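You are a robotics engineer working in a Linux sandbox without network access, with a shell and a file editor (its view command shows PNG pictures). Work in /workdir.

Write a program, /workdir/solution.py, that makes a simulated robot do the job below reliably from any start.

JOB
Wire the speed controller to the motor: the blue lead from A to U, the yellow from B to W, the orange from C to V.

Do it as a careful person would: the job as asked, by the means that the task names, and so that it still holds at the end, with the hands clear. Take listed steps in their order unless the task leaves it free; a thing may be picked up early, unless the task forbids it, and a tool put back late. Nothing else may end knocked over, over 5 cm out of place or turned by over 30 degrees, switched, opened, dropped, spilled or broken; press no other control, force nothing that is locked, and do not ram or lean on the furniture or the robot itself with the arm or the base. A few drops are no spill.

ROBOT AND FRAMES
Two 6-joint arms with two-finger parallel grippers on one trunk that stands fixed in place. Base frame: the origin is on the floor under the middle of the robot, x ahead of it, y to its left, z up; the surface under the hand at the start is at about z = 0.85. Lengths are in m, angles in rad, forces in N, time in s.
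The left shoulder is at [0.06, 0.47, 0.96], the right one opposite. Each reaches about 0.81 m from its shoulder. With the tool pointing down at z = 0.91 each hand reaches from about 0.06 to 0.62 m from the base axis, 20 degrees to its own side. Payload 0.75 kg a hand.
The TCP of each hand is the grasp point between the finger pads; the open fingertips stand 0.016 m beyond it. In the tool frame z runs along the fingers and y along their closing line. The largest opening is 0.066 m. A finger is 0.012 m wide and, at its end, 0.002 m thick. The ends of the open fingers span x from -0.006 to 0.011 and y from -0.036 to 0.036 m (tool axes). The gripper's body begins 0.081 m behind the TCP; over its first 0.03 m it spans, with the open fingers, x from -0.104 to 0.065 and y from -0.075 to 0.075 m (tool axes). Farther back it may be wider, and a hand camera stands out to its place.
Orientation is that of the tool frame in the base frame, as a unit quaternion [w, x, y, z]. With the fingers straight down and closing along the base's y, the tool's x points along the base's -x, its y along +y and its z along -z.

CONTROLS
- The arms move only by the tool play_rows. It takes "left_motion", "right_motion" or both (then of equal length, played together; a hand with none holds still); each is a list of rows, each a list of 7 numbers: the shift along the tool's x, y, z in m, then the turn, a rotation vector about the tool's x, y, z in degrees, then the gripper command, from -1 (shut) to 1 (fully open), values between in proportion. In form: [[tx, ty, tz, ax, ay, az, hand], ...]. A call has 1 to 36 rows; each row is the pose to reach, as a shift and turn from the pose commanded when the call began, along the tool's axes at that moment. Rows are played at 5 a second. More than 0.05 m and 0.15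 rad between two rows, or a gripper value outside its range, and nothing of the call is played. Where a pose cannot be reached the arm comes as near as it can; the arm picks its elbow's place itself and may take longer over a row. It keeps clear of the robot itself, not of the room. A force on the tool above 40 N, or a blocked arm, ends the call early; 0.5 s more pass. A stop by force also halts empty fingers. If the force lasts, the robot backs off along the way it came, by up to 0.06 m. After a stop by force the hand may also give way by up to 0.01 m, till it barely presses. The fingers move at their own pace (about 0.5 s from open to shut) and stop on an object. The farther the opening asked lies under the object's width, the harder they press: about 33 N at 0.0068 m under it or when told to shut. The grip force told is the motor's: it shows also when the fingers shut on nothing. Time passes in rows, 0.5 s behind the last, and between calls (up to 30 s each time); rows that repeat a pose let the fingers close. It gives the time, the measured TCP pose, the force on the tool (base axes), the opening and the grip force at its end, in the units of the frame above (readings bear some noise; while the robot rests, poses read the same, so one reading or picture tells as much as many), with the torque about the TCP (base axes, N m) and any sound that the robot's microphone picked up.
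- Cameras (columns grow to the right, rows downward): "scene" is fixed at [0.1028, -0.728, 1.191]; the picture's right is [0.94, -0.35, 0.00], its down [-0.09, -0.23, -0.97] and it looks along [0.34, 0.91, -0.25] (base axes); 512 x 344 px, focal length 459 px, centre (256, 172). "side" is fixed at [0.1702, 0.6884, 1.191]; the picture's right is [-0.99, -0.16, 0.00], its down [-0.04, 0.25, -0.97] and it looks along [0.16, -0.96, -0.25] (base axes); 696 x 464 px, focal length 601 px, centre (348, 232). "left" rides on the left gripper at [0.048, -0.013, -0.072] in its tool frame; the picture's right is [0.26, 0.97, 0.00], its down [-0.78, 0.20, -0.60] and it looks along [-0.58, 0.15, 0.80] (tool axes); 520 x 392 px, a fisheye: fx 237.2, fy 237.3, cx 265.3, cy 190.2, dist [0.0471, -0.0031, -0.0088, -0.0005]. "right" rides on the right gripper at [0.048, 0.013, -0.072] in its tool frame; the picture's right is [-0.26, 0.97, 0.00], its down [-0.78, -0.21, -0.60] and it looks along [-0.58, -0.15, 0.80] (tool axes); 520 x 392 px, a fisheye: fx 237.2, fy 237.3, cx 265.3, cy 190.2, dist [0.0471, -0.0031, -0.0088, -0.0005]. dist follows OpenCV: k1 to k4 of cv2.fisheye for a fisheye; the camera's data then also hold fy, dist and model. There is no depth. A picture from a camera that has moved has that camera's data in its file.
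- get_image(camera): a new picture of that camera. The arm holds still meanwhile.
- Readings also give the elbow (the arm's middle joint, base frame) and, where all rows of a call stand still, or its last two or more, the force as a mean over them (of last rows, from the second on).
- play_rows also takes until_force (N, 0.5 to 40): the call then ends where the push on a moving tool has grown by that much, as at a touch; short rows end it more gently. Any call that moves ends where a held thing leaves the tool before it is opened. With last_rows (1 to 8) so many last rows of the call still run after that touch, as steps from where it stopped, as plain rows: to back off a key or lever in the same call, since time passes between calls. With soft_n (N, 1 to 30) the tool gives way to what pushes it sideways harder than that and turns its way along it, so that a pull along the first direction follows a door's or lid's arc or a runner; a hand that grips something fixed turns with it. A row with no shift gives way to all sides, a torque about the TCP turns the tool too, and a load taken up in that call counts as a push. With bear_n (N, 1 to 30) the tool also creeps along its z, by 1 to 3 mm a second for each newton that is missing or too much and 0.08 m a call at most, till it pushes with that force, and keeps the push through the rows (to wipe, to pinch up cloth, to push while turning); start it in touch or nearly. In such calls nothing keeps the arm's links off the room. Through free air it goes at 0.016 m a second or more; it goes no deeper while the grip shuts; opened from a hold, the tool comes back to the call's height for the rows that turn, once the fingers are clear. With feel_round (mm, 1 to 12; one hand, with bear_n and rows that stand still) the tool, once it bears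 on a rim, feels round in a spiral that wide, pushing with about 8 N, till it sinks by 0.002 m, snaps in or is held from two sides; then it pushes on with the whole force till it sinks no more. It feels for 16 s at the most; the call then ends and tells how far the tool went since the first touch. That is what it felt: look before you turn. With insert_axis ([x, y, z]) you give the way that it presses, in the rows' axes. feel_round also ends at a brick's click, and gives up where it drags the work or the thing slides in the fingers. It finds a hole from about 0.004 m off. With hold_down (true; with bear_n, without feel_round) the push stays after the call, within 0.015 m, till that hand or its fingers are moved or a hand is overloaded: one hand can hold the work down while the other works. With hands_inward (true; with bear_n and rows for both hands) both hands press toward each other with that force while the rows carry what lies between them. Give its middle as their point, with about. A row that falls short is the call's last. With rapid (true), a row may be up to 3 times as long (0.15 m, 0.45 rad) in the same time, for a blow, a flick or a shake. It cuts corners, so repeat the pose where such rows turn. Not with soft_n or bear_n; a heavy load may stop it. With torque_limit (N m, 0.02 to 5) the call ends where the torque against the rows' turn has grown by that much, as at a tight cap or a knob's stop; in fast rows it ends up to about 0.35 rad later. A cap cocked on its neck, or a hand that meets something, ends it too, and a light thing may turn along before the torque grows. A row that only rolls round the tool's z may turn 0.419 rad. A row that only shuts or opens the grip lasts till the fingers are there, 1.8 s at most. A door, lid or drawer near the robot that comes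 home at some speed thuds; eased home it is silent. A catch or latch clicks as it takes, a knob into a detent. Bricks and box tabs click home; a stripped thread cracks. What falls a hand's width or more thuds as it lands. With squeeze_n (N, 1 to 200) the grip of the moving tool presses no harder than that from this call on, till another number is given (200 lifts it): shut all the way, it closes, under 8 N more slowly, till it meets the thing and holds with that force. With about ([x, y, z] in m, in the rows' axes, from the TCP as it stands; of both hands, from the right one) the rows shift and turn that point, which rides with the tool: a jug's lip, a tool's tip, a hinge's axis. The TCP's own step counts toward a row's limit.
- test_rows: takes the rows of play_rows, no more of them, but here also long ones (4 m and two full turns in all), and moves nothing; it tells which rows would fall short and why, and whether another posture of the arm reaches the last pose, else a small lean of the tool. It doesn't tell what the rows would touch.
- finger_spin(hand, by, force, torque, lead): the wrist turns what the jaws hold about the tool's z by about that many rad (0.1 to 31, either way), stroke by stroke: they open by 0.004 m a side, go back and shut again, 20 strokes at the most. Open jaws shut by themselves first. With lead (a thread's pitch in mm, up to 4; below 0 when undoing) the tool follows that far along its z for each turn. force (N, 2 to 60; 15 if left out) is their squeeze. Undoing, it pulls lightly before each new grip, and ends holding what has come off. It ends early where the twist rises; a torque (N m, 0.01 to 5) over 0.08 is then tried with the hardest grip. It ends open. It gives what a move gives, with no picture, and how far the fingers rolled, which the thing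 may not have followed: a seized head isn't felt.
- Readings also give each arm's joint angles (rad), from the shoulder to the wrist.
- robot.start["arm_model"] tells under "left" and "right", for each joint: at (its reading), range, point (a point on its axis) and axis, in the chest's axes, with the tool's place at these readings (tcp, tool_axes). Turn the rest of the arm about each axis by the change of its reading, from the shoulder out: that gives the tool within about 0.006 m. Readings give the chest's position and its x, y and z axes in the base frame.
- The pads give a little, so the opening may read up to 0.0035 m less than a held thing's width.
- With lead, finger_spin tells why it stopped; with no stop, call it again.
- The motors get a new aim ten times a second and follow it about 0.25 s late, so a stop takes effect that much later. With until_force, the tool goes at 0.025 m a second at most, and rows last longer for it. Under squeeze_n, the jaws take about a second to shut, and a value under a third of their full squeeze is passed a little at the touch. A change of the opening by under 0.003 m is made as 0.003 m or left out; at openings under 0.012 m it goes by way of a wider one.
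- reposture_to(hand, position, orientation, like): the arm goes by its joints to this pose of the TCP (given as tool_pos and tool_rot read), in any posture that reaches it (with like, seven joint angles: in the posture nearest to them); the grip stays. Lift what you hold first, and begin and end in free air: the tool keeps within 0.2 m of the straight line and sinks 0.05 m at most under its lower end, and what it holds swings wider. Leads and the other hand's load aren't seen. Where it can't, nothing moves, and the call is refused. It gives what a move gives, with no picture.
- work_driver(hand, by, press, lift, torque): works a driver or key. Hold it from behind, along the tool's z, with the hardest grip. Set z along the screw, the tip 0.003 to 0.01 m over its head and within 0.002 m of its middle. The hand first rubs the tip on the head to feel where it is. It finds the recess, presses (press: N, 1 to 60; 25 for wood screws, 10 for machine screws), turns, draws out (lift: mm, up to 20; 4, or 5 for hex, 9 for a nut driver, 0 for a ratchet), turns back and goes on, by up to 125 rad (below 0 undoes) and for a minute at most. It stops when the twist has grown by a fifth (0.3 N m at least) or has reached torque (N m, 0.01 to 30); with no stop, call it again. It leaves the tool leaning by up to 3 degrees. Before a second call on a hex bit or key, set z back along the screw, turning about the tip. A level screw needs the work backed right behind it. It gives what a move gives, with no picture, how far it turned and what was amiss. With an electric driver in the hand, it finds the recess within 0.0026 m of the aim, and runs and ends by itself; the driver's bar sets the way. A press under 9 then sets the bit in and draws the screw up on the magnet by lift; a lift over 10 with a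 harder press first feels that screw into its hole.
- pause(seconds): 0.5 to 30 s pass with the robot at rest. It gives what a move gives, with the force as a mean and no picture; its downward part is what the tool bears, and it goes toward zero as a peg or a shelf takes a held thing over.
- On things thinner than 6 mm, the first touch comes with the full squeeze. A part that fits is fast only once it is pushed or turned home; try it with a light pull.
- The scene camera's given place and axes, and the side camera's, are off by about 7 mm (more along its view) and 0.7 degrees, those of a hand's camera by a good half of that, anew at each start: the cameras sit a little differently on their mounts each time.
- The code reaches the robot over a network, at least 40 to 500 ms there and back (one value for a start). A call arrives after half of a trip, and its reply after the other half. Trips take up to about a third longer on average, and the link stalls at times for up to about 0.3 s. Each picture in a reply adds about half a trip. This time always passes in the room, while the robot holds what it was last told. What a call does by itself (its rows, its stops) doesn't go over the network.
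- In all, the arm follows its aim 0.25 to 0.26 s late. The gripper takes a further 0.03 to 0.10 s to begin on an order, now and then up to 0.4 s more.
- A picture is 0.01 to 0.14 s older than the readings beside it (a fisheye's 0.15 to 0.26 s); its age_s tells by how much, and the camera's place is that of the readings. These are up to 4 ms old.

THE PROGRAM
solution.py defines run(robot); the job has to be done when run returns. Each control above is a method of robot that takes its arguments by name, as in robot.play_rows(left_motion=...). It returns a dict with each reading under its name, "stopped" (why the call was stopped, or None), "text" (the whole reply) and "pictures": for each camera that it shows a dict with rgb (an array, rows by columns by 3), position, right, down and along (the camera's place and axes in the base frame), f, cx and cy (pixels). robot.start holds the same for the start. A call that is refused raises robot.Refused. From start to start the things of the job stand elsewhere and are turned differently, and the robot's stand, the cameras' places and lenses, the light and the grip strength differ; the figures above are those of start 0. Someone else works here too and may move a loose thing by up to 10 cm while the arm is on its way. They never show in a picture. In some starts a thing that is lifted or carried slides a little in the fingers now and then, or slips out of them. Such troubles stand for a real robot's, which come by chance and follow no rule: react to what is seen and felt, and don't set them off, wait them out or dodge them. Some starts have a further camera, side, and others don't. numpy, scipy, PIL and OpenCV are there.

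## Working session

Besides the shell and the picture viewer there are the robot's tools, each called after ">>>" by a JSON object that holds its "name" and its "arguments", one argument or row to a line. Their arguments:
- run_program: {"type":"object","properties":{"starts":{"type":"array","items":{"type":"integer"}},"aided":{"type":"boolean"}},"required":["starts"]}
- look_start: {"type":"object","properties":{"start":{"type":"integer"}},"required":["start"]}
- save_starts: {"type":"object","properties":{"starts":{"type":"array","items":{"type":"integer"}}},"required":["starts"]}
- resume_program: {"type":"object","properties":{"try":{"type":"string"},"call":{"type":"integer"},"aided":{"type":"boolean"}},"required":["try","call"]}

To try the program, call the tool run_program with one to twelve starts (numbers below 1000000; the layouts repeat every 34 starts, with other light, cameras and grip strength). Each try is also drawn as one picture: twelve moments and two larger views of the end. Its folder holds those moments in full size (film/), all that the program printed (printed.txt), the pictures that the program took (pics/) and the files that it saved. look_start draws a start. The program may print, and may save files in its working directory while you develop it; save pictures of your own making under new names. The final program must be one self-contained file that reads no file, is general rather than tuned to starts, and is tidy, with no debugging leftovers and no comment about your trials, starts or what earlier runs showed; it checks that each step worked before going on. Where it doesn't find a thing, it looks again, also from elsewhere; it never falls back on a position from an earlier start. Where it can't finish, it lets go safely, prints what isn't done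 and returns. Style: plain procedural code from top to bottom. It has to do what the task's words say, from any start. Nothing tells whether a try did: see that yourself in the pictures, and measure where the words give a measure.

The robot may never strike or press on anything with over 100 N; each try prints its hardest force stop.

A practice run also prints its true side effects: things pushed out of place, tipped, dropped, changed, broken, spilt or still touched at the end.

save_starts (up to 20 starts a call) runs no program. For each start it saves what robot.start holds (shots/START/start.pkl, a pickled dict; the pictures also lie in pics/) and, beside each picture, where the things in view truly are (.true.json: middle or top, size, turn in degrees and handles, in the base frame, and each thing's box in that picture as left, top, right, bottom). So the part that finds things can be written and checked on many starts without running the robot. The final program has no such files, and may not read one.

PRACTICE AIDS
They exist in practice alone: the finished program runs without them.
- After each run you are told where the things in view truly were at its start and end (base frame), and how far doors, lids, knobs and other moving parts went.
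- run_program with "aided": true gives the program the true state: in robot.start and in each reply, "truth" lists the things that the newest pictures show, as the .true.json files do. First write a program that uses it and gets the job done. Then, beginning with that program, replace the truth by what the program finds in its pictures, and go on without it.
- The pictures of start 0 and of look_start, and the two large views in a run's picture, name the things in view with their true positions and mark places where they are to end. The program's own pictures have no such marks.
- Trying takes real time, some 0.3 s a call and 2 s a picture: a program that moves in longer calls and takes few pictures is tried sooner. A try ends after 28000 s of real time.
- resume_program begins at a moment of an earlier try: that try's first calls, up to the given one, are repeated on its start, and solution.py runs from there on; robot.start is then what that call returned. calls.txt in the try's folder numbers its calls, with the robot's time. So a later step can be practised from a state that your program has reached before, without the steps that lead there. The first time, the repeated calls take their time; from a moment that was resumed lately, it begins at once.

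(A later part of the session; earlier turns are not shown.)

```bash
cd /workdir && cat src/d_plugs.py src/e_arms.py src/f_looking.py
```

```text
# ------------------------------------------------------------------ plugs
# A plug's frame: origin in the middle of the shoulder that meets the socket, x along the pin.

PIN, BODY, RADIUS = 0.015, 0.0242, 0.00625
CONE, CONE_WIDE, CONE_NARROW = 0.0093, 0.0045, 0.0027


def plug_outline(eye):
    """Points of the plug's outline as seen from eye, with the outline's direction and outward side at each."""
    facing, distance = np.arctan2(eye[2], eye[1]), np.hypot(eye[1], eye[2])
    ring = lambda angle: np.array([0, np.cos(facing + angle), np.sin(facing + angle)])
    rows = []
    for side in (-1, 1):
        for x0, r0, x1, r1, count in ((0, RADIUS, -BODY, RADIUS, 12), (-BODY, CONE_WIDE, -BODY - CONE, CONE_NARROW, 4)):
            grazing = ring(side * np.arccos(np.clip((r0 + (r1 - r0) / (x1 - x0) * (eye[0] - x0)) / distance, -1, 1)))
            a, b = x0 * X + r0 * grazing, x1 * X + r1 * grazing
            rows += [(*p, *unit(b - a), *grazing) for p in between(a, b, count, 0.35 if x0 else 0.06, 0.92)]
        for x, outward, angles in ((0, X, (0.1, 0.3, 0.5, 0.7, 0.9, 1.1)), (-BODY, -X, (0.95, 1.15))):
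            for angle in angles:
                angle = side * (np.pi - angle if (eye[0] - x) * outward[0] > 0 else angle)
                rows.append((*(x * X + RADIUS * ring(angle)), *ring(angle + np.pi / 2), *outward))
    return np.split(np.array(rows), 3, 1)


def match_plug(view, colour, plug, reach):
    """Rows that tie the plug's outline to the picture; its colour has to show inside them, in light or in shadow."""
    T = inverse(view["eye"]) @ plug
    contrast, brightness = view["colour"] @ np.float32(CONTRASTS[colour]), view["colour"].max(2)
    near = ramp(-np.linalg.norm(T[:3, 3]), -0.2, -0.12)
    field = contrast / (near * (brightness - 0.6) + 1)
    rows = match_edges(unmasked(view), T, *plug_outline(inverse(T)[:3, 3]), field, reach, 0.035)
    inside = rows[:, 5:7] - 2.5 * rows[:, 3:5]
    return rows[(sample(contrast, inside) > 0.02 + PURITY[colour] * sample(brightness, inside)) | (sample(view[colour], inside) > 0.5)]


def fit_plug(view, colour, guess, prior, x=np.zeros(6)):
    """The plug's pose from its outline, and the share of points that agree."""
    for reach in (6, 4, 2.5, 2):
        rows = match_plug(view, colour, nudged(guess, x), reach)
        residuals = lambda x: misfit(view, inverse(view["eye"]) @ nudged(guess, x), rows) / 0.7
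        x, _ = least_squares(residuals, x, prior, reach / 1.4)
    return nudged(guess, x), (np.abs(residuals(x)) < 1.5).sum() / 48


def lattice(xs, ys):
    return np.array([(x, y, 0) for x in xs for y in ys]) / 1000


# Points at which a plug's colour shows, on its body and its tail, and at which it doesn't, beside it and ahead of it.
ON_BODY, ON_TAIL = lattice((-3, -7.5, -12, -16.5, -21), (-4, 4)), lattice((-27, -31, -35, -39), (0,))
BESIDE = np.vstack([lattice((-4, -12, -20), (-10.5, 10.5)), lattice((-31, -37), (-7, 7))])
AHEAD = lattice((4, 9, 14), (-3, 0, 3))
LYING = variances(0.004, 0.004, 0.002, 1e-4, 0.04, 0.15)
MAP_CELL, MAP_CORNER, MAP_SHAPE = 0.001, np.array([0.08, -0.45]), (620, 1150)


def plug_scores(view, colour, poses):
    """How much each of these poses looks like a plug, 1 at best. A cord is too thin, and it goes on ahead."""
    poses = inverse(view["eye"]) @ poses
    body, tail, beside, ahead = (patch_values(view, view[colour], poses, points) for points in (ON_BODY, ON_TAIL, BESIDE, AHEAD))
    wide, goes_on = body.reshape(-1, 5, 2).min(2).mean(1), ahead.reshape(-1, 3, 3).max(2).min(1)
    return wide * (0.6 + 0.4 * tail.mean(1)) - 0.5 * beside.mean(1) - 0.3 * goes_on - 0.1 * ahead.mean(1)


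def hidden_share(view, plug):
    """How much of a plug's outline the hand hides."""
    return sample(view["hidden"], project(view, carry(inverse(view["eye"]) @ plug, BESIDE)), 1).mean()


def bench_pixels(view, height):
    """For each cell of the bench's map, the pixel that shows the point at this height above it."""
    cells = np.stack(np.indices(MAP_SHAPE, np.float32), -1) * np.float32(MAP_CELL) + np.float32(MAP_CORNER)
    T = inverse(view["eye"]).astype(np.float32)
    return project(view, cells @ T[:3, :2].T + np.float32(carry(T, (0, 0, BENCH + height)))).astype(np.float32)


def lying_plugs(view, colour):
    """What might be plugs of this colour lying on the bench, as (pose, quality); a clear one has a quality near 1."""
    grid = np.meshgrid(np.arange(-8, 9, 2) / 1000, np.arange(-8, 9, 2) / 1000, np.arange(0, 6.28, 0.13))
    trials = frames(np.insert(np.stack(grid, -1).reshape(-1, 3), [2, 2, 2], 0, 1)) @ frame(BODY / 2 * X)
    shown = cv2.remap(view[colour] * (1 - view["hidden"]), bench_pixels(view, RADIUS), None, cv2.INTER_LINEAR)
    blobs, found = blur(cv2.erode(shown, disc(7)), 4), []
    peaks = np.argwhere((blobs == cv2.dilate(blobs, np.ones((13, 13)))) & (blobs > 0.15))
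    for peak in sorted(peaks, key=lambda peak: -blobs[tuple(peak)])[:14]:
        poses = frame((*(MAP_CORNER + MAP_CELL * peak), BENCH + RADIUS)) @ trials
        scores = plug_scores(view, colour, poses)
        if scores.max() > 0.3:
            pose, share = fit_plug(view, colour, poses[scores.argmax()], LYING)
            found.append((pose, share * scores.max() * (1 - hidden_share(view, pose)) ** 2))
    return found


# ------------------------------------------------------------------ arms
# The readings come from the motors, so a Kalman filter tracks what they leave out: for each arm the offsets of the
# joints and of the tool and the joints' slack, and with them the stand's place and heading.

JOINTS = [0, 1, 3, 4, 5, 6]
STIFFNESS = np.array([85.0, 320, 240, 70, 150, 10])
LAG_RISING = np.array([-0.004, 0.003, 0.002, -0.004, -0.006, -0.005])
LAG_FALLING = np.array([0.004, 0.028, 0.018, 0.004, 0.006, 0.005])
SLACK = np.array([0.002, 0.003, 0.003, 0.01, 0.012, 0.01])
ARM_ERRORS = variances([0.01, 0.015, 0.02, 0.04, 0.04, 0.04], [0.003] * 3, [0.025] * 3, SLACK)
FULL_OPENING, MOST_BEND = 0.066, 0.12
HAND_SPHERES = np.array([[0, 0, 0.008, 0.013], [-0.004, 0, -0.015, 0.022], [-0.008, 0, -0.048, 0.036],
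                         [-0.012, -0.055, -0.095, 0.027], [-0.012, 0.055, -0.095, 0.027], [-0.01, 0, -0.1, 0.04],
                         [0, 0, -0.15, 0.04], [-0.078, 0, -0.115, 0.033], [0.05, 0, -0.078, 0.022]])


def read_pose(reading, hand):
    w, x, y, z = reading[hand + "_tool_rot"]
    return frame(reading[hand + "_tool_pos"], Rotation.from_quat([x, y, z, w]).as_matrix())


def new_arm(start, hand, first_state):
    model, pose = start["arm_model"][hand], read_pose(start, hand)
    arm = {"hand": hand, "side": 1 if hand == "left" else -1, "states": first_state + np.arange(18),
           "chest": frame(start["chest position"], Rotation.from_matrix(np.transpose(start["chest axes"])).as_matrix()),
           "rest": frame(model["tcp"], Rotation.from_matrix(np.transpose(model["tool_axes"])).as_matrix()),
           "at": np.array(model["at"])[JOINTS], "range": np.array(model["range"])[JOINTS],
           "points": np.array(model["point"])[JOINTS], "axes": unit(np.array(model["axis"])[JOINTS]),
           "mount": inverse(pose) @ camera_pose(start["pictures"][hand]), "gains": np.ones(3),
           "lags": np.array([LAG_RISING, LAG_FALLING]), "opening": start[hand + "_grip_width"], "asked": FULL_OPENING}
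    arm["q"] = read_joints(arm, start)
    arm["aim"] = arm["q"] - arm["lags"].mean(0)
    arm["command"] = kinematics(arm, arm["aim"])[0]
    return arm


def kinematics(arm, q):
    """The tool's pose, its Jacobian and the joints' places."""
    T, points, axes = arm["chest"], np.empty((6, 3)), np.empty((6, 3))
    for j, (point, axis) in enumerate(zip(arm["points"], arm["axes"])):
        points[j], axes[j] = carry(T, point), T[:3, :3] @ axis
        R = turn(axis * (q[j] - arm["at"][j]))
        T = T @ frame(point - R @ point, R)
    T = T @ arm["rest"]
    return T, np.vstack([np.cross(axes, T[:3, 3] - points).T, axes.T]), points


def inverse_kinematics(arm, goal, q):
    for _ in range(25):
        T, J, _ = kinematics(arm, q)
        error = np.r_[goal[:3, 3] - T[:3, 3], turn_vector(goal[:3, :3] @ T[:3, :3].T)]
        if np.abs(error).max() < 1e-6:
            return q
        step = J.T @ np.linalg.solve(J @ J.T + 1e-6 * np.eye(6), error)
        q = q + step * min(1, 0.5 / np.abs(step).max())
    return None


def tool_pose(cell, arm, q=None, state=None):
    """Where the tool truly is at the joint readings q."""
    errors = (cell["state"] if state is None else state)[arm["states"]]
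    return nudged(kinematics(arm, (arm["q"] if q is None else q) + errors[:6] + errors[12:])[0], errors[6:12])


def stand_pose(cell, state=None):
    x, y, angle = (cell["state"] if state is None else state)[:3]
    return frame((x, y, BENCH), turn(angle * Z))


def joints_for(cell, arm, goal, seed=None, margin=1.0):
    """Joint readings that put the tool truly at goal, well inside the arm's reach, or None."""
    errors = cell["state"][arm["states"]]
    goal = goal @ inverse(nudged(np.eye(4), errors[6:12]))
    if seed is None:
        x, y = goal[:2, 3] - carry(arm["chest"], arm["points"][0])[:2]
        swing, yaw = np.arctan2(y, x), heading(goal) + np.pi
        seed = np.array([-arm["side"] * swing, 0.4, 1.2, 0, 1.5, arm["side"] * (yaw - swing)])
    q = inverse_kinematics(arm, goal, seed)
    if q is None:
        return None
    q = (q - errors[:6] - errors[12:] + np.pi) % (2 * np.pi) - np.pi
    inside = (q > arm["range"][:, 0] + 0.15 * margin).all() and (q < arm["range"][:, 1] - 0.15 * margin).all()
    return q if inside and q[2] > 0.15 + 0.3 * margin and q[4] > 0.15 + 0.2 * margin and abs(q[3]) < 1.9 else None


def hand_axes(yaw, tilt, roll):
    """Fingers down and closing across the heading yaw; tilt swings them forward and roll to the left."""
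    return turn(yaw * Z) @ turn(roll * X) @ turn((np.pi - tilt) * Y)


def other_arm(cell, arm):
    return cell["arms"][arm["side"] > 0]


def hand_spheres(cell, arm, q):
    """Centres and radii of balls that cover the hand and the forearm."""
    elbow, wrist = kinematics(arm, q)[2][[2, 4]]
    centres = np.vstack([carry(tool_pose(cell, arm, q), HAND_SPHERES[:, :3]), between(wrist, elbow, 6)])
    return centres, np.r_[HAND_SPHERES[:, 3], [0.045] * 6]


def gap_between(spheres, others):
    (a, a_radii), (b, b_radii) = spheres, others
    return (np.linalg.norm(a[:, None] - b, axis=2) - a_radii[:, None] - b_radii).min()


def loosen(cell, arm, amount):
    """After a move or a load, less is known of the joints' slack."""
    slack, kept = arm["states"][12:], np.exp(-amount / 0.4)
    cell["state"][slack] *= kept
    cell["covariance"][slack] *= kept
    cell["covariance"][:, slack] *= kept
    cell["covariance"][slack, slack] += (1 - kept ** 2) * SLACK ** 2


def read_joints(arm, reading):
    """The joint readings, refined by the finer reading of the tool's position."""
    q = np.array(reading[arm["hand"] + "_joint angles"])[JOINTS]
    T, J, _ = kinematics(arm, q)
    return q + J[:3].T @ np.linalg.solve(J[:3] @ J[:3].T + 0.005 * np.eye(3), reading[arm["hand"] + "_tool_pos"] - T[:3, 3])


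def take_reading(cell, reading):
    """Keeps what a reply tells. A stop leaves both arms commanded to where they are."""
    cell["heard"] += str(reading.get("heard", ""))
    for arm in cell["arms"]:
        q = read_joints(arm, reading)
        loosen(cell, arm, np.abs(q - arm["q"]).max())
        arm["q"], arm["opening"] = q, reading[arm["hand"] + "_grip_width"]
        arm["load"] = np.r_[reading[arm["hand"] + "_force"], reading[arm["hand"] + "_ft_torque"]]
        if reading["stopped"]:
            arm["aim"], arm["command"] = q, read_pose(reading, arm["hand"])


def play(cell, arm, aims):
    """Commands joint aims, one a row; tells whether all were played."""
    grip = float(np.clip(2 * arm["asked"] / FULL_OPENING - 1, -1, 1))
    for first in range(0, len(aims), 36):
        poses = [kinematics(arm, aim)[0] for aim in aims[first:first + 36]]
        steps = [offset(arm["command"], pose) for pose in poses]
        rows = [[*map(float, step[:3]), *map(float, np.degrees(step[3:])), grip] for step in steps]
        try:
            reading = cell["robot"].play_rows(**{arm["hand"] + "_motion": rows})
        except cell["robot"].Refused:
            return False
        take_reading(cell, reading)
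        if reading["stopped"] or "out of reach" in reading["text"]:
            arm["aim"], arm["command"] = arm["q"], read_pose(reading, arm["hand"])
            return False
        arm["aim"], arm["command"] = aims[first + len(poses) - 1], poses[-1]
    return True


def aims_along(arm, path):
    """Joint aims that take the readings along this path, leading each joint by its friction and sag."""
    aims, last, aim = [], arm["q"], arm["aim"]
    for q in path:
        moving = np.abs(q - last) > 0.0004
        goal = np.where(moving, q - np.where(q > last, *arm["lags"]), aim)
        change = np.abs(offset(kinematics(arm, aim)[0], kinematics(arm, goal)[0]))
        count = int(max(np.linalg.norm(change[:3]) / 0.045, np.linalg.norm(change[3:]) / 0.135)) + 1
        aims += list(between(aim, goal, count + 1)[1:])
        last, aim = np.where(moving, q, last), goal
    return aims


def path_to(cell, arm, start, goal, pace):
    """Joint readings from start to goal, with the tool on a straight line, easing in and out."""
    a, b = tool_pose(cell, arm, start), tool_pose(cell, arm, goal)
    length = max(np.linalg.norm(b[:3, 3] - a[:3, 3]) / pace, np.abs(goal - start).max() / (4 * pace))
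    path = []
    for share in np.sin(np.linspace(0, np.pi / 2, int(1.3 * length) + 2)[1:-1]) ** 1.5:
        q = start + share * (goal - start)
        straight = frame(a[:3, 3] + share * (b[:3, 3] - a[:3, 3]), tool_pose(cell, arm, q)[:3, :3])
        better = joints_for(cell, arm, straight, q, margin=0)
        path.append(q if better is None else better)
    return path + [goal]


def move(cell, arm, *goals, pace=0.03, free=True):
    """Takes the tool through these poses; tells whether it went all the way. Free moves teach the joints' lags."""
    path, before = [arm["q"]], arm["q"]
    for goal in goals:
        q = joints_for(cell, arm, goal, margin=0)
        if q is None:
            return False
        path += path_to(cell, arm, path[-1], q, pace)
    aims = aims_along(arm, path[1:])
    if not play(cell, arm, aims + aims[-1:]):
        return False
    last_leg = path[-1] - path[max(0, len(path) - 3)]
    for j in np.flatnonzero((np.abs(last_leg) > 0.001) & free):
        way = int(last_leg[j] < 0)
        surprise = np.clip(arm["q"][j] - arm["aim"][j] - arm["lags"][way, j], -0.012, 0.012)
        arm["lags"][way, j] += 0.45 * surprise
        arm["lags"][1 - way, j] += 0.15 * surprise * (abs(arm["q"][j] - before[j]) > 0.02)
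    return True


def set_opening(cell, arm, opening):
    arm["asked"] = opening
    play(cell, arm, [arm["aim"]] * 3)


def reposture(cell, arm, goal):
    """A free move by the joints, after which the commanded pose is known again; tells whether it was made."""
    aim = joints_for(cell, arm, goal) - arm["lags"].mean(0)
    command = kinematics(arm, aim)[0]
    x, y, z, w = map(float, Rotation.from_matrix(command[:3, :3]).as_quat())
    like = [float(angle) for angle in np.insert(aim, 2, 0)]
    try:
        reading = cell["robot"].reposture_to(hand=arm["hand"], position=command[:3, 3].tolist(),
                                             orientation=[w, x, y, z], like=like)
    except cell["robot"].Refused:
        return False
    arm["aim"], arm["command"] = aim, command
    take_reading(cell, reading)
    return True


def lean(cell, arm, force, path=None):
    """Bends the soft joints so that the fingertips push with this force, at rest or along a path of close readings.

    The joints' friction is led along the path, or else along the force."""
    path = np.array([arm["q"]] if path is None else path)
    T, J, _ = kinematics(arm, path[0])
    bend = np.clip(J.T @ np.r_[force, np.cross(0.016 * T[:3, 2], force)] / STIFFNESS, -MOST_BEND, MOST_BEND)
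    steps, giving = np.diff([arm["q"], *path], axis=0), np.linalg.solve(J, np.r_[unit(force), 0, 0, 0])
    rising = np.where(np.abs(steps) > 0.0004, steps > 0, np.clip(0.5 + giving, 0, 1))
    aims = path + bend - rising * arm["lags"][0] - (1 - rising) * arm["lags"][1]
    aims = np.clip(aims, arm["range"][:, 0] + 0.1, arm["range"][:, 1] - 0.1)
    way = offset(arm["command"], kinematics(arm, aims[0])[0])
    count = int(max(np.linalg.norm(way[:3]) / 0.01, np.linalg.norm(way[3:]) / 0.1)) + 2
    loosen(cell, arm, 0.15)
    return play(cell, arm, [*between(arm["aim"], aims[0], count)[1:-1], *aims, aims[-1]])


def glide(cell, arm, force, goals):
    """Takes the tool through these close poses, one a row, while it pushes with this force."""
    path = [joints_for(cell, arm, goal, arm["q"], margin=0) for goal in goals]
    return all(q is not None for q in path) and lean(cell, arm, force, path)


def within_reach(cell, arm, pose):
    """This pose, drawn toward the arm's shoulder as far as it takes to reach it."""
    inward = unit((carry(arm["chest"], arm["points"][0]) - pose[:3, 3]) * (1, 1, 0))
    for distance in np.arange(0, 0.2, 0.01):
        if joints_for(cell, arm, shifted(pose, distance * inward), margin=0.4) is not None:
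            return shifted(pose, distance * inward)
    return pose


# ------------------------------------------------------------------ looking

WALL_TINT, BRISK, GOOD_FIT = np.array([1.04, 1, 0.92]), 0.043, 0.68


def take_picture(cell, arm):
    view = prepare(cell["robot"].get_image(camera=arm["hand"])["pictures"][arm["hand"]], arm["gains"])
    view["opening"], view["eye"] = arm["opening"], tool_pose(cell, arm) @ arm["mount"]
    view["hidden"] = hand_mask(view, arm["mount"], arm["opening"])
    return view


def calibrate_camera(cell, arm):
    """Shows the fingers against the wall, to learn the camera's seat on the hand and its colour cast."""
    best = 0.4, arm["mount"], arm["gains"]
    for across, tilt in ((0.2, 1.15), (0.3, 1.05), (0.15, 1.25)):
        if best[0] < 0.75 and reposture(cell, arm, frame((0.38, arm["side"] * across, BENCH + 0.28), hand_axes(0, tilt, 0))):
            views = []
            for opening in (0.014, FULL_OPENING):
                set_opening(cell, arm, opening)
                views.append(unmasked(take_picture(cell, arm)))
            mount, agreement = fit_mount(views, arm["mount"])
            wall = np.median(views[-1]["colour"][230:320, 225:295].reshape(-1, 3), 0)
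            if agreement > best[0]:
                best = agreement, mount, np.clip(wall[1] / wall * WALL_TINT, 0.75, 1.35)
    _, arm["mount"], arm["gains"] = best


def seen_stand(cell, arm, state):
    return inverse(tool_pose(cell, arm, state=state) @ arm["mount"]) @ stand_pose(cell, state)


def register(cell, arm, view):
    """Fits the stand in this view and, if it is there, updates the filter; gives the share of points that fit, or 0."""
    state, covariance = cell["state"], cell["covariance"]
    guess = seen_stand(cell, arm, state)
    H = slopes(lambda s: offset(guess, seen_stand(cell, arm, s)), state)
    prior = H @ covariance @ H.T + variances([1e-4] * 6)
    starts, vague = [np.zeros(6)], np.sqrt(np.trace(prior[:3, :3])) > 0.008
    if vague:
        found, _ = search(lambda x, smooth: stand_scores(view, guess @ frames(x), smooth), prior, (4000, 2000, 1500, 1000, 800))
        starts = [found + (0, aside, 0, 0, 0, 0) for aside in (0, -0.008, 0.008)]
    fits = [fit_stand(view, guess, 2 * prior, start, cell["plugged"]) for start in starts]
    x, posterior, agreeing, possible = max(fits, key=lambda fit: fit[2] - 0.3 * fit[3])
    view["share"], view["possible"], view["surprise"] = agreeing / max(possible, 1), possible, x @ np.linalg.solve(prior + posterior, x)
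    enough = max(20, 0.55 * possible) if vague else max(8, 0.45 * possible)
    if agreeing < enough or x @ np.linalg.solve(prior + posterior, x) > 60:
        return 0
    gain = covariance @ H.T @ np.linalg.inv(prior)
    for _ in range(3):
        state = state + gain @ (x - offset(guess, seen_stand(cell, arm, state)))
    kept = prior @ np.linalg.inv(prior + posterior) @ posterior
    cell["state"], cell["covariance"] = state, covariance - gain @ (prior - kept) @ gain.T
    return agreeing / max(possible, agreeing)


def unsettle_stand(cell, shift, angle):
    cell["covariance"][:3, :3] += variances(shift, shift, angle)


def belief(cell):
    """A copy of the cell whose filter can be changed on trial."""
    return dict(cell, state=cell["state"].copy(), covariance=cell["covariance"].copy())


def search_stand(cell, arm, view):
    """Looks for the stand all over the bench in this view; gives what register gives."""
    grid = np.meshgrid(np.arange(0.25, 0.68, 0.008), np.arange(-0.3, 0.36, 0.008), np.arange(-0.6, 0.61, 0.1))
    grid = np.stack(grid, -1).reshape(-1, 3)
    poses = frames(np.insert(grid, [2, 2, 2], [BENCH, 0, 0], 1))
    scores = np.hstack([stand_scores(view, inverse(view["eye"]) @ part, 3) for part in np.array_split(poses, 12)])
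    cell["state"][:3] = grid[scores.argmax()]
    cell["covariance"][:3], cell["covariance"][:, :3] = 0, 0
    unsettle_stand(cell, 0.015, 0.08)
    return register(cell, arm, view) if scores.max() > 0.15 else 0


def look(cell, arm, wary=False):
    """A picture from this hand, with the camera's true pose as far as the stand in it tells.

    A wary look also tries whether the stand fits better somewhere else, as it may have been moved."""
    view, moved = take_picture(cell, arm), belief(cell)
    view["fit"] = register(cell, arm, view)
    fit = search_stand(moved, arm, view) if wary and view["fit"] < 0.93 else 0
    if fit > view["fit"] + 0.06:
        view["fit"], cell["state"], cell["covariance"] = fit, moved["state"], moved["covariance"]
    view["eye"], view["stand"] = tool_pose(cell, arm) @ arm["mount"], stand_pose(cell)
    return view


def rise(cell, arm, height=0.16):
    """Takes the tool straight up to this height over the bench, if it is lower; so high, no cord stays on the fingers."""
    tool = tool_pose(cell, arm)
    if tool[2, 3] < BENCH + height - 0.015:
        move(cell, arm, within_reach(cell, arm, shifted(tool, (BENCH + height - tool[2, 3]) * Z)), pace=0.025, free=False)


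def stand_aside(cell, arm):
    rest = frame((0.31, arm["side"] * 0.33, BENCH + 0.22), hand_axes(0, 0.1, 0))
    if apart(tool_pose(cell, arm), rest) > 0.03:
        rise(cell, arm)
        move(cell, arm, rest, pace=BRISK)


def look_from(cell, arm, pose):
    """A look from this pose with the fingers wide open."""
    rise(cell, arm)
    arm["asked"] = FULL_OPENING
    move(cell, arm, within_reach(cell, arm, pose), pace=BRISK)
    return look(cell, arm, wary=True)


def look_closely(cell, arm):
    """Tells whether this hand sees the stand well from close by."""
    stand_aside(cell, other_arm(cell, arm))
    close = frame((-0.06, arm["side"] * 0.06, 0.12), hand_axes(0, 0.42, -arm["side"] * 0.3))
    return look_from(cell, arm, stand_pose(cell) @ close)["fit"] > 0.55


def find_stand(cell):
    """Searches for the stand from several places and confirms it from close by with each hand."""
    for (ahead, across), arm in product(((0.34, 0.05), (0.42, 0.1), (0.27, 0.0)), cell["arms"]):
        kept = belief(cell)
        stand_aside(cell, other_arm(cell, arm))
        rise(cell, arm)
        arm["asked"] = FULL_OPENING
        outlook = frame((ahead, arm["side"] * across, BENCH + 0.23), hand_axes(0, 0.25, -arm["side"] * 0.25))
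        move(cell, arm, outlook, pace=BRISK)
        if search_stand(cell, arm, take_picture(cell, arm)) and all(
                look_closely(cell, hand) for hand in (arm, other_arm(cell, arm))):
            return True
        cell["state"], cell["covariance"] = kept["state"], kept["covariance"]
    return False


def new_cell(robot):
    arms = [new_arm(robot.start, "left", 3), new_arm(robot.start, "right", 21)]
    covariance = np.zeros((39, 39))
    covariance[3:21, 3:21], covariance[21:, 21:] = ARM_ERRORS, ARM_ERRORS
    return {"robot": robot, "arms": arms, "state": np.zeros(39), "covariance": covariance, "plugged": {},
            "shoved": set(), "heard": "", "misses": 0}
```

```bash
cd /workdir && cat src/g_planning.py src/h_handling.py
```

```text
# ------------------------------------------------------------------ choosing grips and places

GRIP_BEHIND, CORD_BEHIND, TILTS = 0.014, 0.045, (0.26, 0.44)
STAND_MIDDLE, STAND_HALF = np.array([0.031, 0, 0.03]), np.array([0.033, 0.155, 0.037])
PLUG_HALF = np.array([0.017, 0.012, 0.006])
CORD, ARCH_MARGIN = 0.245, 0.014
HOVER, APPROACH, OVER_SOCKET = 0.07, 0.028, 0.04


def level(pose):
    return frame(pose[:3, 3], turn(heading(pose) * Z))


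def inserter(cell, name):
    return cell["arms"][name in "UVW"]


def open_sockets(cell, colour):
    return [name for name in LEADS[colour] if name not in cell["plugged"]]


def grip_on(tilt, roll=0.0, behind=GRIP_BEHIND):
    """The tool in the frame of a lying plug, with the fingertips down on the bench."""
    depth = (TIP_BACK[0] * np.sin(tilt) + TIP_BACK[2] * np.cos(tilt) - 0.006) / np.cos(tilt)
    return frame(-behind * X, hand_axes(0, tilt, roll)) @ frame(-depth * Z)


def in_socket(cell, name, gap):
    """A plug's pose in line with a socket, with its shoulder this far from the face."""
    return stand_pose(cell) @ frame(SOCKETS[name] - gap * X)


def at_socket(cell, name, gap, held, roll):
    return in_socket(cell, name, gap) @ frame(rotation=turn(roll * X)) @ inverse(held)


def on_top(cell, spot, height):
    """The tool pose with the shut fingertips this high over a spot (y, yaw, tilt, roll) on the stand."""
    return stand_pose(cell) @ frame((0.011, spot[0], TOP + height), hand_axes(*spot[1:])) @ frame(-TIP_BACK)


def room_at_stand(cell, tool, spheres=HAND_SPHERES):
    """The hand's least distance from the stand and the plugs in it."""
    centres = carry(inverse(stand_pose(cell)) @ tool, spheres[:, :3])
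    boxes = [(STAND_MIDDLE, STAND_HALF)] + [(SOCKETS[name] - PLUG_HALF[0] * X, PLUG_HALF) for name in cell["plugged"]]
    return min((np.linalg.norm(np.maximum(np.abs(centres - middle) - half, 0), axis=1) - spheres[:, 3]).min()
               for middle, half in boxes)


def under_leads(cell, points):
    """Whether each point lies inside the arch that a finished lead makes before the stand, or close to it."""
    x, y, _ = np.moveaxis(carry(inverse(stand_pose(cell)), points), -1, 0)
    inside = np.zeros(x.shape, bool)
    for colour, names in LEADS.items():
        if not open_sockets(cell, colour):
            left, right = (SOCKETS[name][1] for name in names)
            across = np.abs(2 * y - left - right) / (left - right + 2 * ARCH_MARGIN)
            out = np.maximum(-x - BODY - CONE, 0) / (0.38 * np.sqrt(CORD ** 2 - (left - right) ** 2) + ARCH_MARGIN)
            inside |= across ** 2.5 + out ** 2.5 < 1
    return inside


def way_out(cell, points, direction):
    """How far these points have to go in this direction to be clear of the finished leads."""
    distances = np.arange(0, 0.13, 0.004)
    return distances[under_leads(cell, points + distances[:, None, None] * direction).any(1).argmin()]


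def run_up(cell, plug, behind=GRIP_BEHIND):
    """How far behind their place at a lying plug the fingers have to come down, so as not to land inside an arch."""
    fingers = carry(level(plug), [(0.008 - behind, y, 0) for y in (-0.016, 0.016)])
    return way_out(cell, fingers, -level(plug)[:3, 0])


def reaches(cell, arm, tool, margin):
    """Whether the arm reaches this pose and the one from which it comes down on it."""
    return all(joints_for(cell, arm, shifted(tool, height * Z), margin=margin) is not None for height in (HOVER, 0))


def choose_grip(cell, arm, plug, tilts, behind=GRIP_BEHIND):
    """The (tilt, roll, behind) at which this arm can take a lying plug, or None."""
    start = -run_up(cell, plug, behind) * level(plug)[:3, 0]
    for roll, tilt in product((0, 0.17, -0.17, 0.33, -0.33), tilts):
        tool = level(plug) @ grip_on(tilt, roll, behind)
        if room_at_stand(cell, tool) > 0.002 and reaches(cell, arm, tool, 0.7) and reaches(cell, arm, shifted(tool, start), 0.5):
            return tilt, roll, behind
    return None


def plan_insertion(cell, name):
    """The grip's tilt, the roll at the socket and the spot where the other hand holds the stand, or None."""
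    arm = inserter(cell, name)
    helper, side = other_arm(cell, arm), arm["side"]
    beside = any(0 < side * (SOCKETS[other][1] - SOCKETS[name][1]) < 0.04 for other in cell["plugged"])
    pushes, holds = [], []
    for tilt, roll in product(TILTS, (0.1, 0.22, 0.35) if beside else (0.1, 0.22, 0.35, 0.5)):
        tools = [shifted(at_socket(cell, name, gap, inverse(grip_on(tilt)), -side * roll), height * Z)
                 for gap, height in ((0, 0), (APPROACH, OVER_SOCKET))]
        joints = [joints_for(cell, arm, tool) for tool in tools]
        if all(q is not None for q in joints):
            spheres = [np.concatenate(part) for part in zip(*[hand_spheres(cell, arm, q) for q in joints])]
            pushes.append((0.06 * (tilt - TILTS[0]) + 0.015 * roll, tilt, -side * roll, spheres))
    for y, yaw, tilt, roll in product((0.04, -0.04, -0.085), (0, 0.45, 0.87, 1.3), (0.26, 0.44, 0.6), (0, 0.26, 0.5)):
        spot = (side * y, side * yaw, tilt, side * roll)
        joints = [joints_for(cell, helper, on_top(cell, spot, height)) for height in (0, 0.05)]
        if all(q is not None for q in joints) and room_at_stand(cell, on_top(cell, spot, 0), HAND_SPHERES[3:]) > 0.008:
            holds.append((0.15 * (0.04 - y) + 0.01 * (tilt + roll), spot, hand_spheres(cell, helper, joints[0])))
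    plans = [(push_cost + hold_cost - min(gap, 0.025), (tilt, roll, spot))
             for (push_cost, tilt, roll, pushing), (hold_cost, spot, holding) in product(pushes, holds)
             for gap in [gap_between(pushing, holding)] if gap > 0.008]
    return min(plans)[1] if plans else None


def crowding(views, colour, poses):
    """How much of the bench round each of these plug poses the other leads cover."""
    around = np.array([(x, y, 0) for x in np.arange(-0.05, 0.02, 0.004) for y in np.arange(-0.028, 0.03, 0.004)])
    weights = np.exp(-(around[:, 1] / 0.02) ** 2) * np.where(around[:, 0] < -0.03, 0.4, 1)
    fields = [np.maximum.reduce([view[other] for other in LEADS if other != colour]) for view in views]
    shown = [patch_values(view, field, inverse(view["eye"]) @ poses, around) for view, field in zip(views, fields)]
    return np.max(shown, 0) @ weights / weights.sum()


def choose_place(cell, views, colour, name, plug, partner, arm, grip):
    """A free place where arm can lay a plug for the socket's own hand, within the cord's span of its partner.

    Gives its cost and its pose, or None."""
    grid = np.meshgrid(np.arange(-0.135, -0.06, 0.01), np.arange(-0.22, 0.22, 0.01), np.arange(-0.6, 0.61, 0.3))
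    grid = np.stack(grid, -1).reshape(-1, 3)
    poses, taker = stand_pose(cell) @ frames(np.insert(grid, [2, 2, 2], [RADIUS, 0, 0], 1)), inserter(cell, name)
    cost = 6 * crowding(views, colour, poses) + 0.03 * np.abs(grid[:, 2])
    cost += 0.3 * np.linalg.norm(poses[:, :2, 3] - plug[:2, 3], axis=1)
    cost += 5 * under_leads(cell, (poses @ [0.008, 0, 0, 1])[:, :3])
    other_name = LEADS[colour].replace(name, "")
    cost += 10 * np.maximum(0.04 - taker["side"] * (grid[:, 1] - SOCKETS[other_name][1]), 0)
    if partner is not None:
        too_far = np.maximum(np.linalg.norm(poses[:, :2, 3] - partner[:2, 3], axis=1) - SPAN, 0)
        cost += too_far * (200 if other_name in cell["plugged"] else 2)
    for margin in (1.6, 1.0):
        for k in np.argsort(cost + 10 * (taker["side"] * poses[:, 1, 3] < -0.15))[:500]:
            taking = poses[k] @ grip_on(TILTS[0], -0.17 * taker["side"])
            if reaches(cell, arm, poses[k] @ grip_on(*grip), 0.7) and reaches(cell, taker, taking, margin):
                return cost[k] + 1.6 - margin, poses[k]
    return None


# ------------------------------------------------------------------ taking and laying plugs

# A held plug may slide along itself and pitch about the pads, but hardly move otherwise.
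PIVOT = np.eye(6) + GRIP_BEHIND * np.block([[np.zeros((3, 3)), np.cross(X, np.eye(3)).T * -1], [np.zeros((3, 6))]])
HELD = PIVOT @ variances(0.004, 0.0004, 0.00015, 1e-4, 0.1, 0.006) @ PIVOT.T
PICK_OPENING, RELEASE_OPENING, LEAD_IN, MOST_PITCH = 0.026, 0.021, 0.01, 0.18
FOREMOST = np.array([(-0.028, 0, 0.023), (-0.008, -0.016, 0.01), (-0.008, 0.016, 0.01)])


def refind_plug(view, colour, guess, spread):
    """A lying plug's pose near where it is thought to be, or None."""
    score = lambda x, smooth: plug_scores(view, colour, guess @ frames(x))
    x, best = search(score, variances(spread, spread, 1e-4, 1e-4, 1e-4, 20 * spread), (1500, 500, 300))
    pose, share = fit_plug(view, colour, shifted(nudged(guess, x), (BENCH + RADIUS - guess[2, 3]) * Z / 2), LYING)
    return pose if best > 0.15 and share > 0.33 and best + share > 0.85 else None


def grips_plug(arm):
    return arm["asked"] == 0 and 0.0085 < arm["opening"] < 0.0135


def see_held(cell, arm, colour, view):
    """Updates the held plug's pose in the tool frame from this view; tells whether it is still held well."""
    tool = tool_pose(cell, arm)
    starts = [offset(arm["taken"], arm["held"])] + [PIVOT @ (-0.003 * pitch, 0, 0, 0, -pitch, 0) for pitch in (0.15, 0.35)]
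    fits = [fit_plug(view, colour, tool @ arm["taken"], HELD, start) for start in starts]
    pose, share = fits[np.argmax([share - 0.03 * k for k, (_, share) in enumerate(fits)])]
    arm["held"] = inverse(tool) @ pose
    return share > 0.3 and grips_plug(arm) and abs(offset(arm["taken"], arm["held"])[4]) < MOST_PITCH


def tip_height(cell, arm):
    """How high the lower fingertip is over the bench."""
    return min(carry(tool_pose(cell, arm), finger_points(TIP_BACK, side, arm["opening"]))[2] for side in (-1, 1)) - BENCH


def straddle(cell, arm, colour, plug, grip):
    """Brings the open fingers astride a lying plug, sliding in from behind, under any finished lead that arches over it.

    Gives the plug's pose as last seen, or None if the fingers aren't in place."""
    grasp = lambda height, back=0.0: shifted(level(plug) @ frame(fix - back * X) @ grip_on(*grip), height * Z)
    miss = lambda: offset(level(plug), tool_pose(cell, arm) @ inverse(grip_on(*grip)))
    stand_aside(cell, other_arm(cell, arm))
    arm["asked"], back, fix = PICK_OPENING, max(run_up(cell, plug, grip[2]), LEAD_IN), np.zeros(3)
    for height, spread in ((HOVER, 0.012), (0.016, 0.004)):
        if not move(cell, arm, grasp(height, back)):
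            return None
        seen = refind_plug(look(cell, arm), colour, plug, spread)
        if seen is None and height == HOVER:
            return None
        plug = plug if seen is None else seen
    for leeway in np.array([1, 1.3, 1.4, 1.5]) * (1 if grip[2] == GRIP_BEHIND else 2):
        down = min(0, BENCH + RADIUS - plug[2, 3]) - 0.004
        if not move(cell, arm, grasp(0.007, back), grasp(0.005), grasp(down), pace=0.008, free=False):
            return None
        fix, back = fix - miss()[:3] * (0.7, 0.7, 0), LEAD_IN
        view = look(cell, arm)
        seen = refind_plug(view, colour, plug, 0.003)
        if seen is not None:
            # The fingertips stand on the bench, which tells how far from the camera the plug truly lies.
            middle = carry(seen, -GRIP_BEHIND * X)
            ray = middle - view["eye"][:3, 3]
            plug = shifted(seen, ray / ray[2] * (BENCH + tip_height(cell, arm) + RADIUS - middle[2]))
        if (np.abs(miss()[[0, 1, 5]]) < leeway * np.array([0.0025, 0.004, 0.12])).all():
            return plug
        move(cell, arm, shifted(tool_pose(cell, arm), 0.008 * Z), pace=0.008, free=False)
    return None


def close_on(cell, arm, plug):
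    """Shuts the fingers, which centre the plug and turn it into line, and keeps its pose in the tool frame."""
    set_opening(cell, arm, 0)
    to_tool = inverse(tool_pose(cell, arm))
    held = to_tool @ level(plug)
    along, middle = unit(held[:3, 0] * (1, 0, 1)), carry(to_tool @ plug, -GRIP_BEHIND * X)
    middle -= held[:3, 1] * middle[1] / held[1, 1]
    arm["taken"] = arm["held"] = frame(middle + GRIP_BEHIND * along, np.array([along, Y, np.cross(along, Y)]).T)


def withdraw(cell, arm):
    """Backs out from under the finished leads before rising, so that no cord rides up on the fingers or the pin."""
    tool, back = tool_pose(cell, arm), -stand_pose(cell)[:3, 0]
    distance = way_out(cell, carry(tool, FOREMOST), back)
    arm["lifted_at"] = shifted(tool, distance * back)
    heights = (0.003, HOVER) if distance else (HOVER,)
    if tip_height(cell, arm) < HOVER / 2:
        move(cell, arm, *[within_reach(cell, arm, shifted(arm["lifted_at"], height * Z)) for height in heights], pace=0.015)


def let_go(cell, arm):
    set_opening(cell, arm, RELEASE_OPENING)
    rise(cell, arm)


def set_down(cell, arm, place):
    """Carries what the fingers hold over the leads to this tool pose, round the stand's end if need be, and lets go."""
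    rise(cell, arm, place[2, 3] + HOVER - BENCH)
    carry_to(cell, arm, shifted(place, HOVER * Z))
    move(cell, arm, shifted(place, -0.001 * Z), pace=0.012, free=False)
    let_go(cell, arm)


def put_back(cell, arm):
    """Ends a try that went wrong: whatever the fingers still hold is set down where it was lifted."""
    if arm["asked"] == 0 and arm["opening"] > 0.002:
        set_down(cell, arm, arm["lifted_at"])
    else:
        let_go(cell, arm)


def carry_to(cell, arm, goal):
    """Carries the held plug to a tool pose, round the stand's end if it was lying beside it."""
    stand, tool = stand_pose(cell), tool_pose(cell, arm)
    x, y, _ = carry(inverse(stand) @ tool @ arm["held"], PIN * X)
    beside = [shifted(tool, -(x + 0.04) * stand[:3, 0])] if x > -0.01 and abs(y) > OUTER else []
    return move(cell, arm, *beside, goal, pace=0.02)


def pick(cell, arm, colour, plug, grip):
    """Takes a lying plug by its body and lifts it; tells whether it is held. If not, the hand ends empty."""
    plug = straddle(cell, arm, colour, plug, grip)
    if plug is not None:
        close_on(cell, arm, plug)
        if not grips_plug(arm):
            set_opening(cell, arm, PICK_OPENING)
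    withdraw(cell, arm)
    held = grips_plug(arm) and see_held(cell, arm, colour, look(cell, arm))
    cell["misses"] = 0 if held else cell["misses"] + 1
    if not held:
        put_back(cell, arm)
    return held


def draw_out(cell, colour, plug):
    """Drags a plug back by its cord, away from whatever hinders the fingers; tells whether a hand could try."""
    back = -level(plug)[:3, 0]
    shift = max(way_out(cell, plug[None, :3, 3], back), 0.035) * back
    if carry(inverse(stand_pose(cell)), plug[:3, 3] + shift)[0] < -0.16:
        return False
    for arm in sorted(cell["arms"], key=lambda arm: -arm["side"] * plug[1, 3]):
        grip = choose_grip(cell, arm, plug, TILTS, CORD_BEHIND)
        if grip:
            if straddle(cell, arm, colour, plug, grip) is not None:
                set_opening(cell, arm, 0)
                move(cell, arm, shifted(tool_pose(cell, arm), shift + 0.003 * Z), pace=0.012, free=False)
                set_opening(cell, arm, PICK_OPENING)
            withdraw(cell, arm)
            cell["misses"] = 0
            return True
    return False


# ------------------------------------------------------------------ plugging in

SWEEP_HEIGHTS = (-0.001, -0.0032, 0.0012, -0.001, -0.0052, 0.0032)
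FIRST_FORCES, FIRM_FORCES, SHOVING_FORCES = (9, 13), (17, 21, 25), (17, 23, 28, 32)
HOLDING, NECK_BEHIND = np.array([-6, 0, -26]), BODY + 0.008


def press_stand(cell, helper, spot):
    """Holds the stand down with the other hand's fingertips; tells whether they bear on it."""
    helper["asked"] = 0
    aloof = within_reach(cell, helper, shifted(on_top(cell, spot, 0.04), -0.07 * on_top(cell, spot, 0)[:3, 2]))
    if not move(cell, helper, aloof, pace=BRISK) or not move(cell, helper, on_top(cell, spot, 0.025)):
        return False
    look(cell, helper)
    move(cell, helper, on_top(cell, spot, 0.012), on_top(cell, spot, -0.003), pace=0.01, free=False)
    lean(cell, helper, stand_pose(cell)[:3, :3] @ HOLDING)
    unsettle_stand(cell, 0.0005, 0.004)
    return helper["load"][2] > 15


def release_stand(cell, helper, spot):
    if apart(tool_pose(cell, helper), on_top(cell, spot, 0)) < 0.05:
        if helper["load"][2] > 10:
            lean(cell, helper, np.zeros(3))
        tool = tool_pose(cell, helper)
        move(cell, helper, within_reach(cell, helper, shifted(tool, 0.04 * Z - 0.07 * tool[:3, 2])), free=False)


def pin_offset(cell, arm, name):
    """Where the held pin's tip is from the socket's mouth, in the stand's axes."""
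    return carry(inverse(in_socket(cell, name, 0)) @ tool_pose(cell, arm) @ arm["held"], PIN * X)


def enter(cell, arm, colour, name, roll, height):
    """Draws the pin's tip across the socket with a light push, so that it drops in.

    Tells whether it did, or None if the plug was lost."""
    def goal(depth, aside):
        shift = stand_pose(cell)[:3, :3] @ (0, -arm["side"] * aside, height)
        return shifted(at_socket(cell, name, PIN - depth, arm["held"], roll), shift)
    near = move(cell, arm, goal(PIN - APPROACH, -0.004), goal(-0.004, -0.004), pace=0.008)
    if not near or not see_held(cell, arm, colour, look(cell, arm)):
        return None
    glide(cell, arm, 4 * stand_pose(cell)[:3, 0], [goal(0, aside) for aside in np.linspace(-0.0045, 0.0055, 14)])
    if not see_held(cell, arm, colour, look(cell, arm)):
        return None
    tip = pin_offset(cell, arm, name)
    if -arm["side"] * tip[1] - 2 * tip[0] < 0.002:
        return True
    # The tip bears on the face, which tells how far from the camera the plug truly is.
    ray = carry(arm["held"], PIN * X) - arm["mount"][:3, 3]
    fix = -0.7 * np.clip(tip[0], -0.005, 0.005) * ray / (ray @ arm["held"][:3, 0])
    arm["taken"], arm["held"] = shifted(arm["taken"], fix), shifted(arm["held"], fix)
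    return False


def back_off(cell, arm, name):
    """Draws the pin straight back until its tip is clear of the face."""
    lean(cell, arm, np.zeros(3))
    distance = max(pin_offset(cell, arm, name)[0] + 0.009, 0.002)
    move(cell, arm, shifted(tool_pose(cell, arm), -distance * stand_pose(cell)[:3, 0]), pace=0.008, free=False)


def push(cell, arm, roll, forces):
    """Rocks the plug about its pin, so that it can't jam, and pushes with one force after another till it snaps in."""
    helper, angles = other_arm(cell, arm), np.linspace(0, 2 * np.pi, 15)
    holding, start = tool_pose(cell, helper), tool_pose(cell, arm)
    rocking = [frame(rotation=turn((0, 0.055 * np.sin(angle), 0.02 * np.sin(2 * angle)))) for angle in angles]
    for force in forces:
        astray = apart(start, tool_pose(cell, arm)) > 0.016 or apart(holding, tool_pose(cell, helper)) > 0.008
        if "snap" in cell["heard"] or astray:
            break
        axes = (stand_pose(cell) @ frame(rotation=turn(roll * X)))[:3, :3]
        pivot = arm["held"] @ frame(0.011 * X)
        centre = frame((tool_pose(cell, arm) @ pivot)[:3, 3], axes)
        if not glide(cell, arm, force * axes[:, 0], [centre @ rock @ inverse(pivot) for rock in rocking]):
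            break


def ease_off(cell, arm):
    lean(cell, arm, 2 * stand_pose(cell)[:3, 0])
    unsettle_stand(cell, 0.002, 0.015)


def push_home(cell, arm, colour, name, roll):
    """Pushes a pin that seems to have found its socket; tells whether it went in, to the snap or short of it."""
    depth = pin_offset(cell, arm, name)[0]
    push(cell, arm, roll, FIRST_FORCES)
    inside = "snap" in cell["heard"] or (pin_offset(cell, arm, name)[0] - depth > 0.0035
                                         and see_held(cell, arm, colour, look(cell, arm))
                                         and pin_offset(cell, arm, name)[0] > 0.005)
    if inside:
        push(cell, arm, roll, FIRM_FORCES)
    ease_off(cell, arm)
    return inside


def seat(cell, arm, colour, name, roll, spot):
    """Seeks the socket at one height after another and pushes the plug in; tells whether it sticks in the socket."""
    for height in SWEEP_HEIGHTS:
        cell["heard"] = ""
        entered = enter(cell, arm, colour, name, roll, height)
        if "snap" in cell["heard"] or entered and push_home(cell, arm, colour, name, roll):
            return True
        back_off(cell, arm, name)
        slipped_off = apart(tool_pose(cell, other_arm(cell, arm)), on_top(cell, spot, 0)) > 0.012
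        if entered is None or slipped_off or entered and not see_held(cell, arm, colour, look(cell, arm)):
            break
    return False


def insert(cell, arm, colour, name, roll, spot):
    """Brings the held plug down before its socket, over the other leads, and seats it. The hands end empty."""
    helper = other_arm(cell, arm)
    over = lambda: shifted(at_socket(cell, name, APPROACH, arm["held"], roll), OVER_SOCKET * Z)
    if carry_to(cell, arm, over()):
        view = look(cell, arm, wary=True)
        ready = view["fit"] and see_held(cell, arm, colour, view) and apart(tool_pose(cell, arm), over()) < 0.022
        if ready and press_stand(cell, helper, spot) and seat(cell, arm, colour, name, roll, spot):
            set_opening(cell, arm, RELEASE_OPENING)
            if "snap" in cell["heard"]:
                cell["plugged"][name] = colour
    release_stand(cell, helper, spot)
    put_back(cell, arm)


def shove(cell, name, colour, gap, plan):
    """Pushes home a plug that sticks out of its socket, holding it by the neck so that the fingers bear on its body."""
    arm, (tilt, roll, spot) = inserter(cell, name), plan
    helper = other_arm(cell, arm)
    arm["held"] = inverse(grip_on(tilt, 0, NECK_BEHIND))
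    grasp = lambda height: shifted(at_socket(cell, name, gap, arm["held"], roll), height * Z)
    stand_aside(cell, helper)
    rise(cell, arm)
    arm["asked"], cell["heard"] = RELEASE_OPENING, ""
    cell["shoved"].add(name)
    if move(cell, arm, grasp(OVER_SOCKET)) and look(cell, arm)["fit"] and press_stand(cell, helper, spot):
        for height in (0.016, 0):
            move(cell, arm, grasp(height + 0.006), grasp(height), pace=0.008)
            look(cell, arm)
        set_opening(cell, arm, 0)
        if arm["opening"] > 0.003:
            push(cell, arm, roll, SHOVING_FORCES)
            ease_off(cell, arm)
        if "snap" in cell["heard"]:
            cell["plugged"][name] = colour
        set_opening(cell, arm, RELEASE_OPENING)
    release_stand(cell, helper, spot)
    rise(cell, arm)
```

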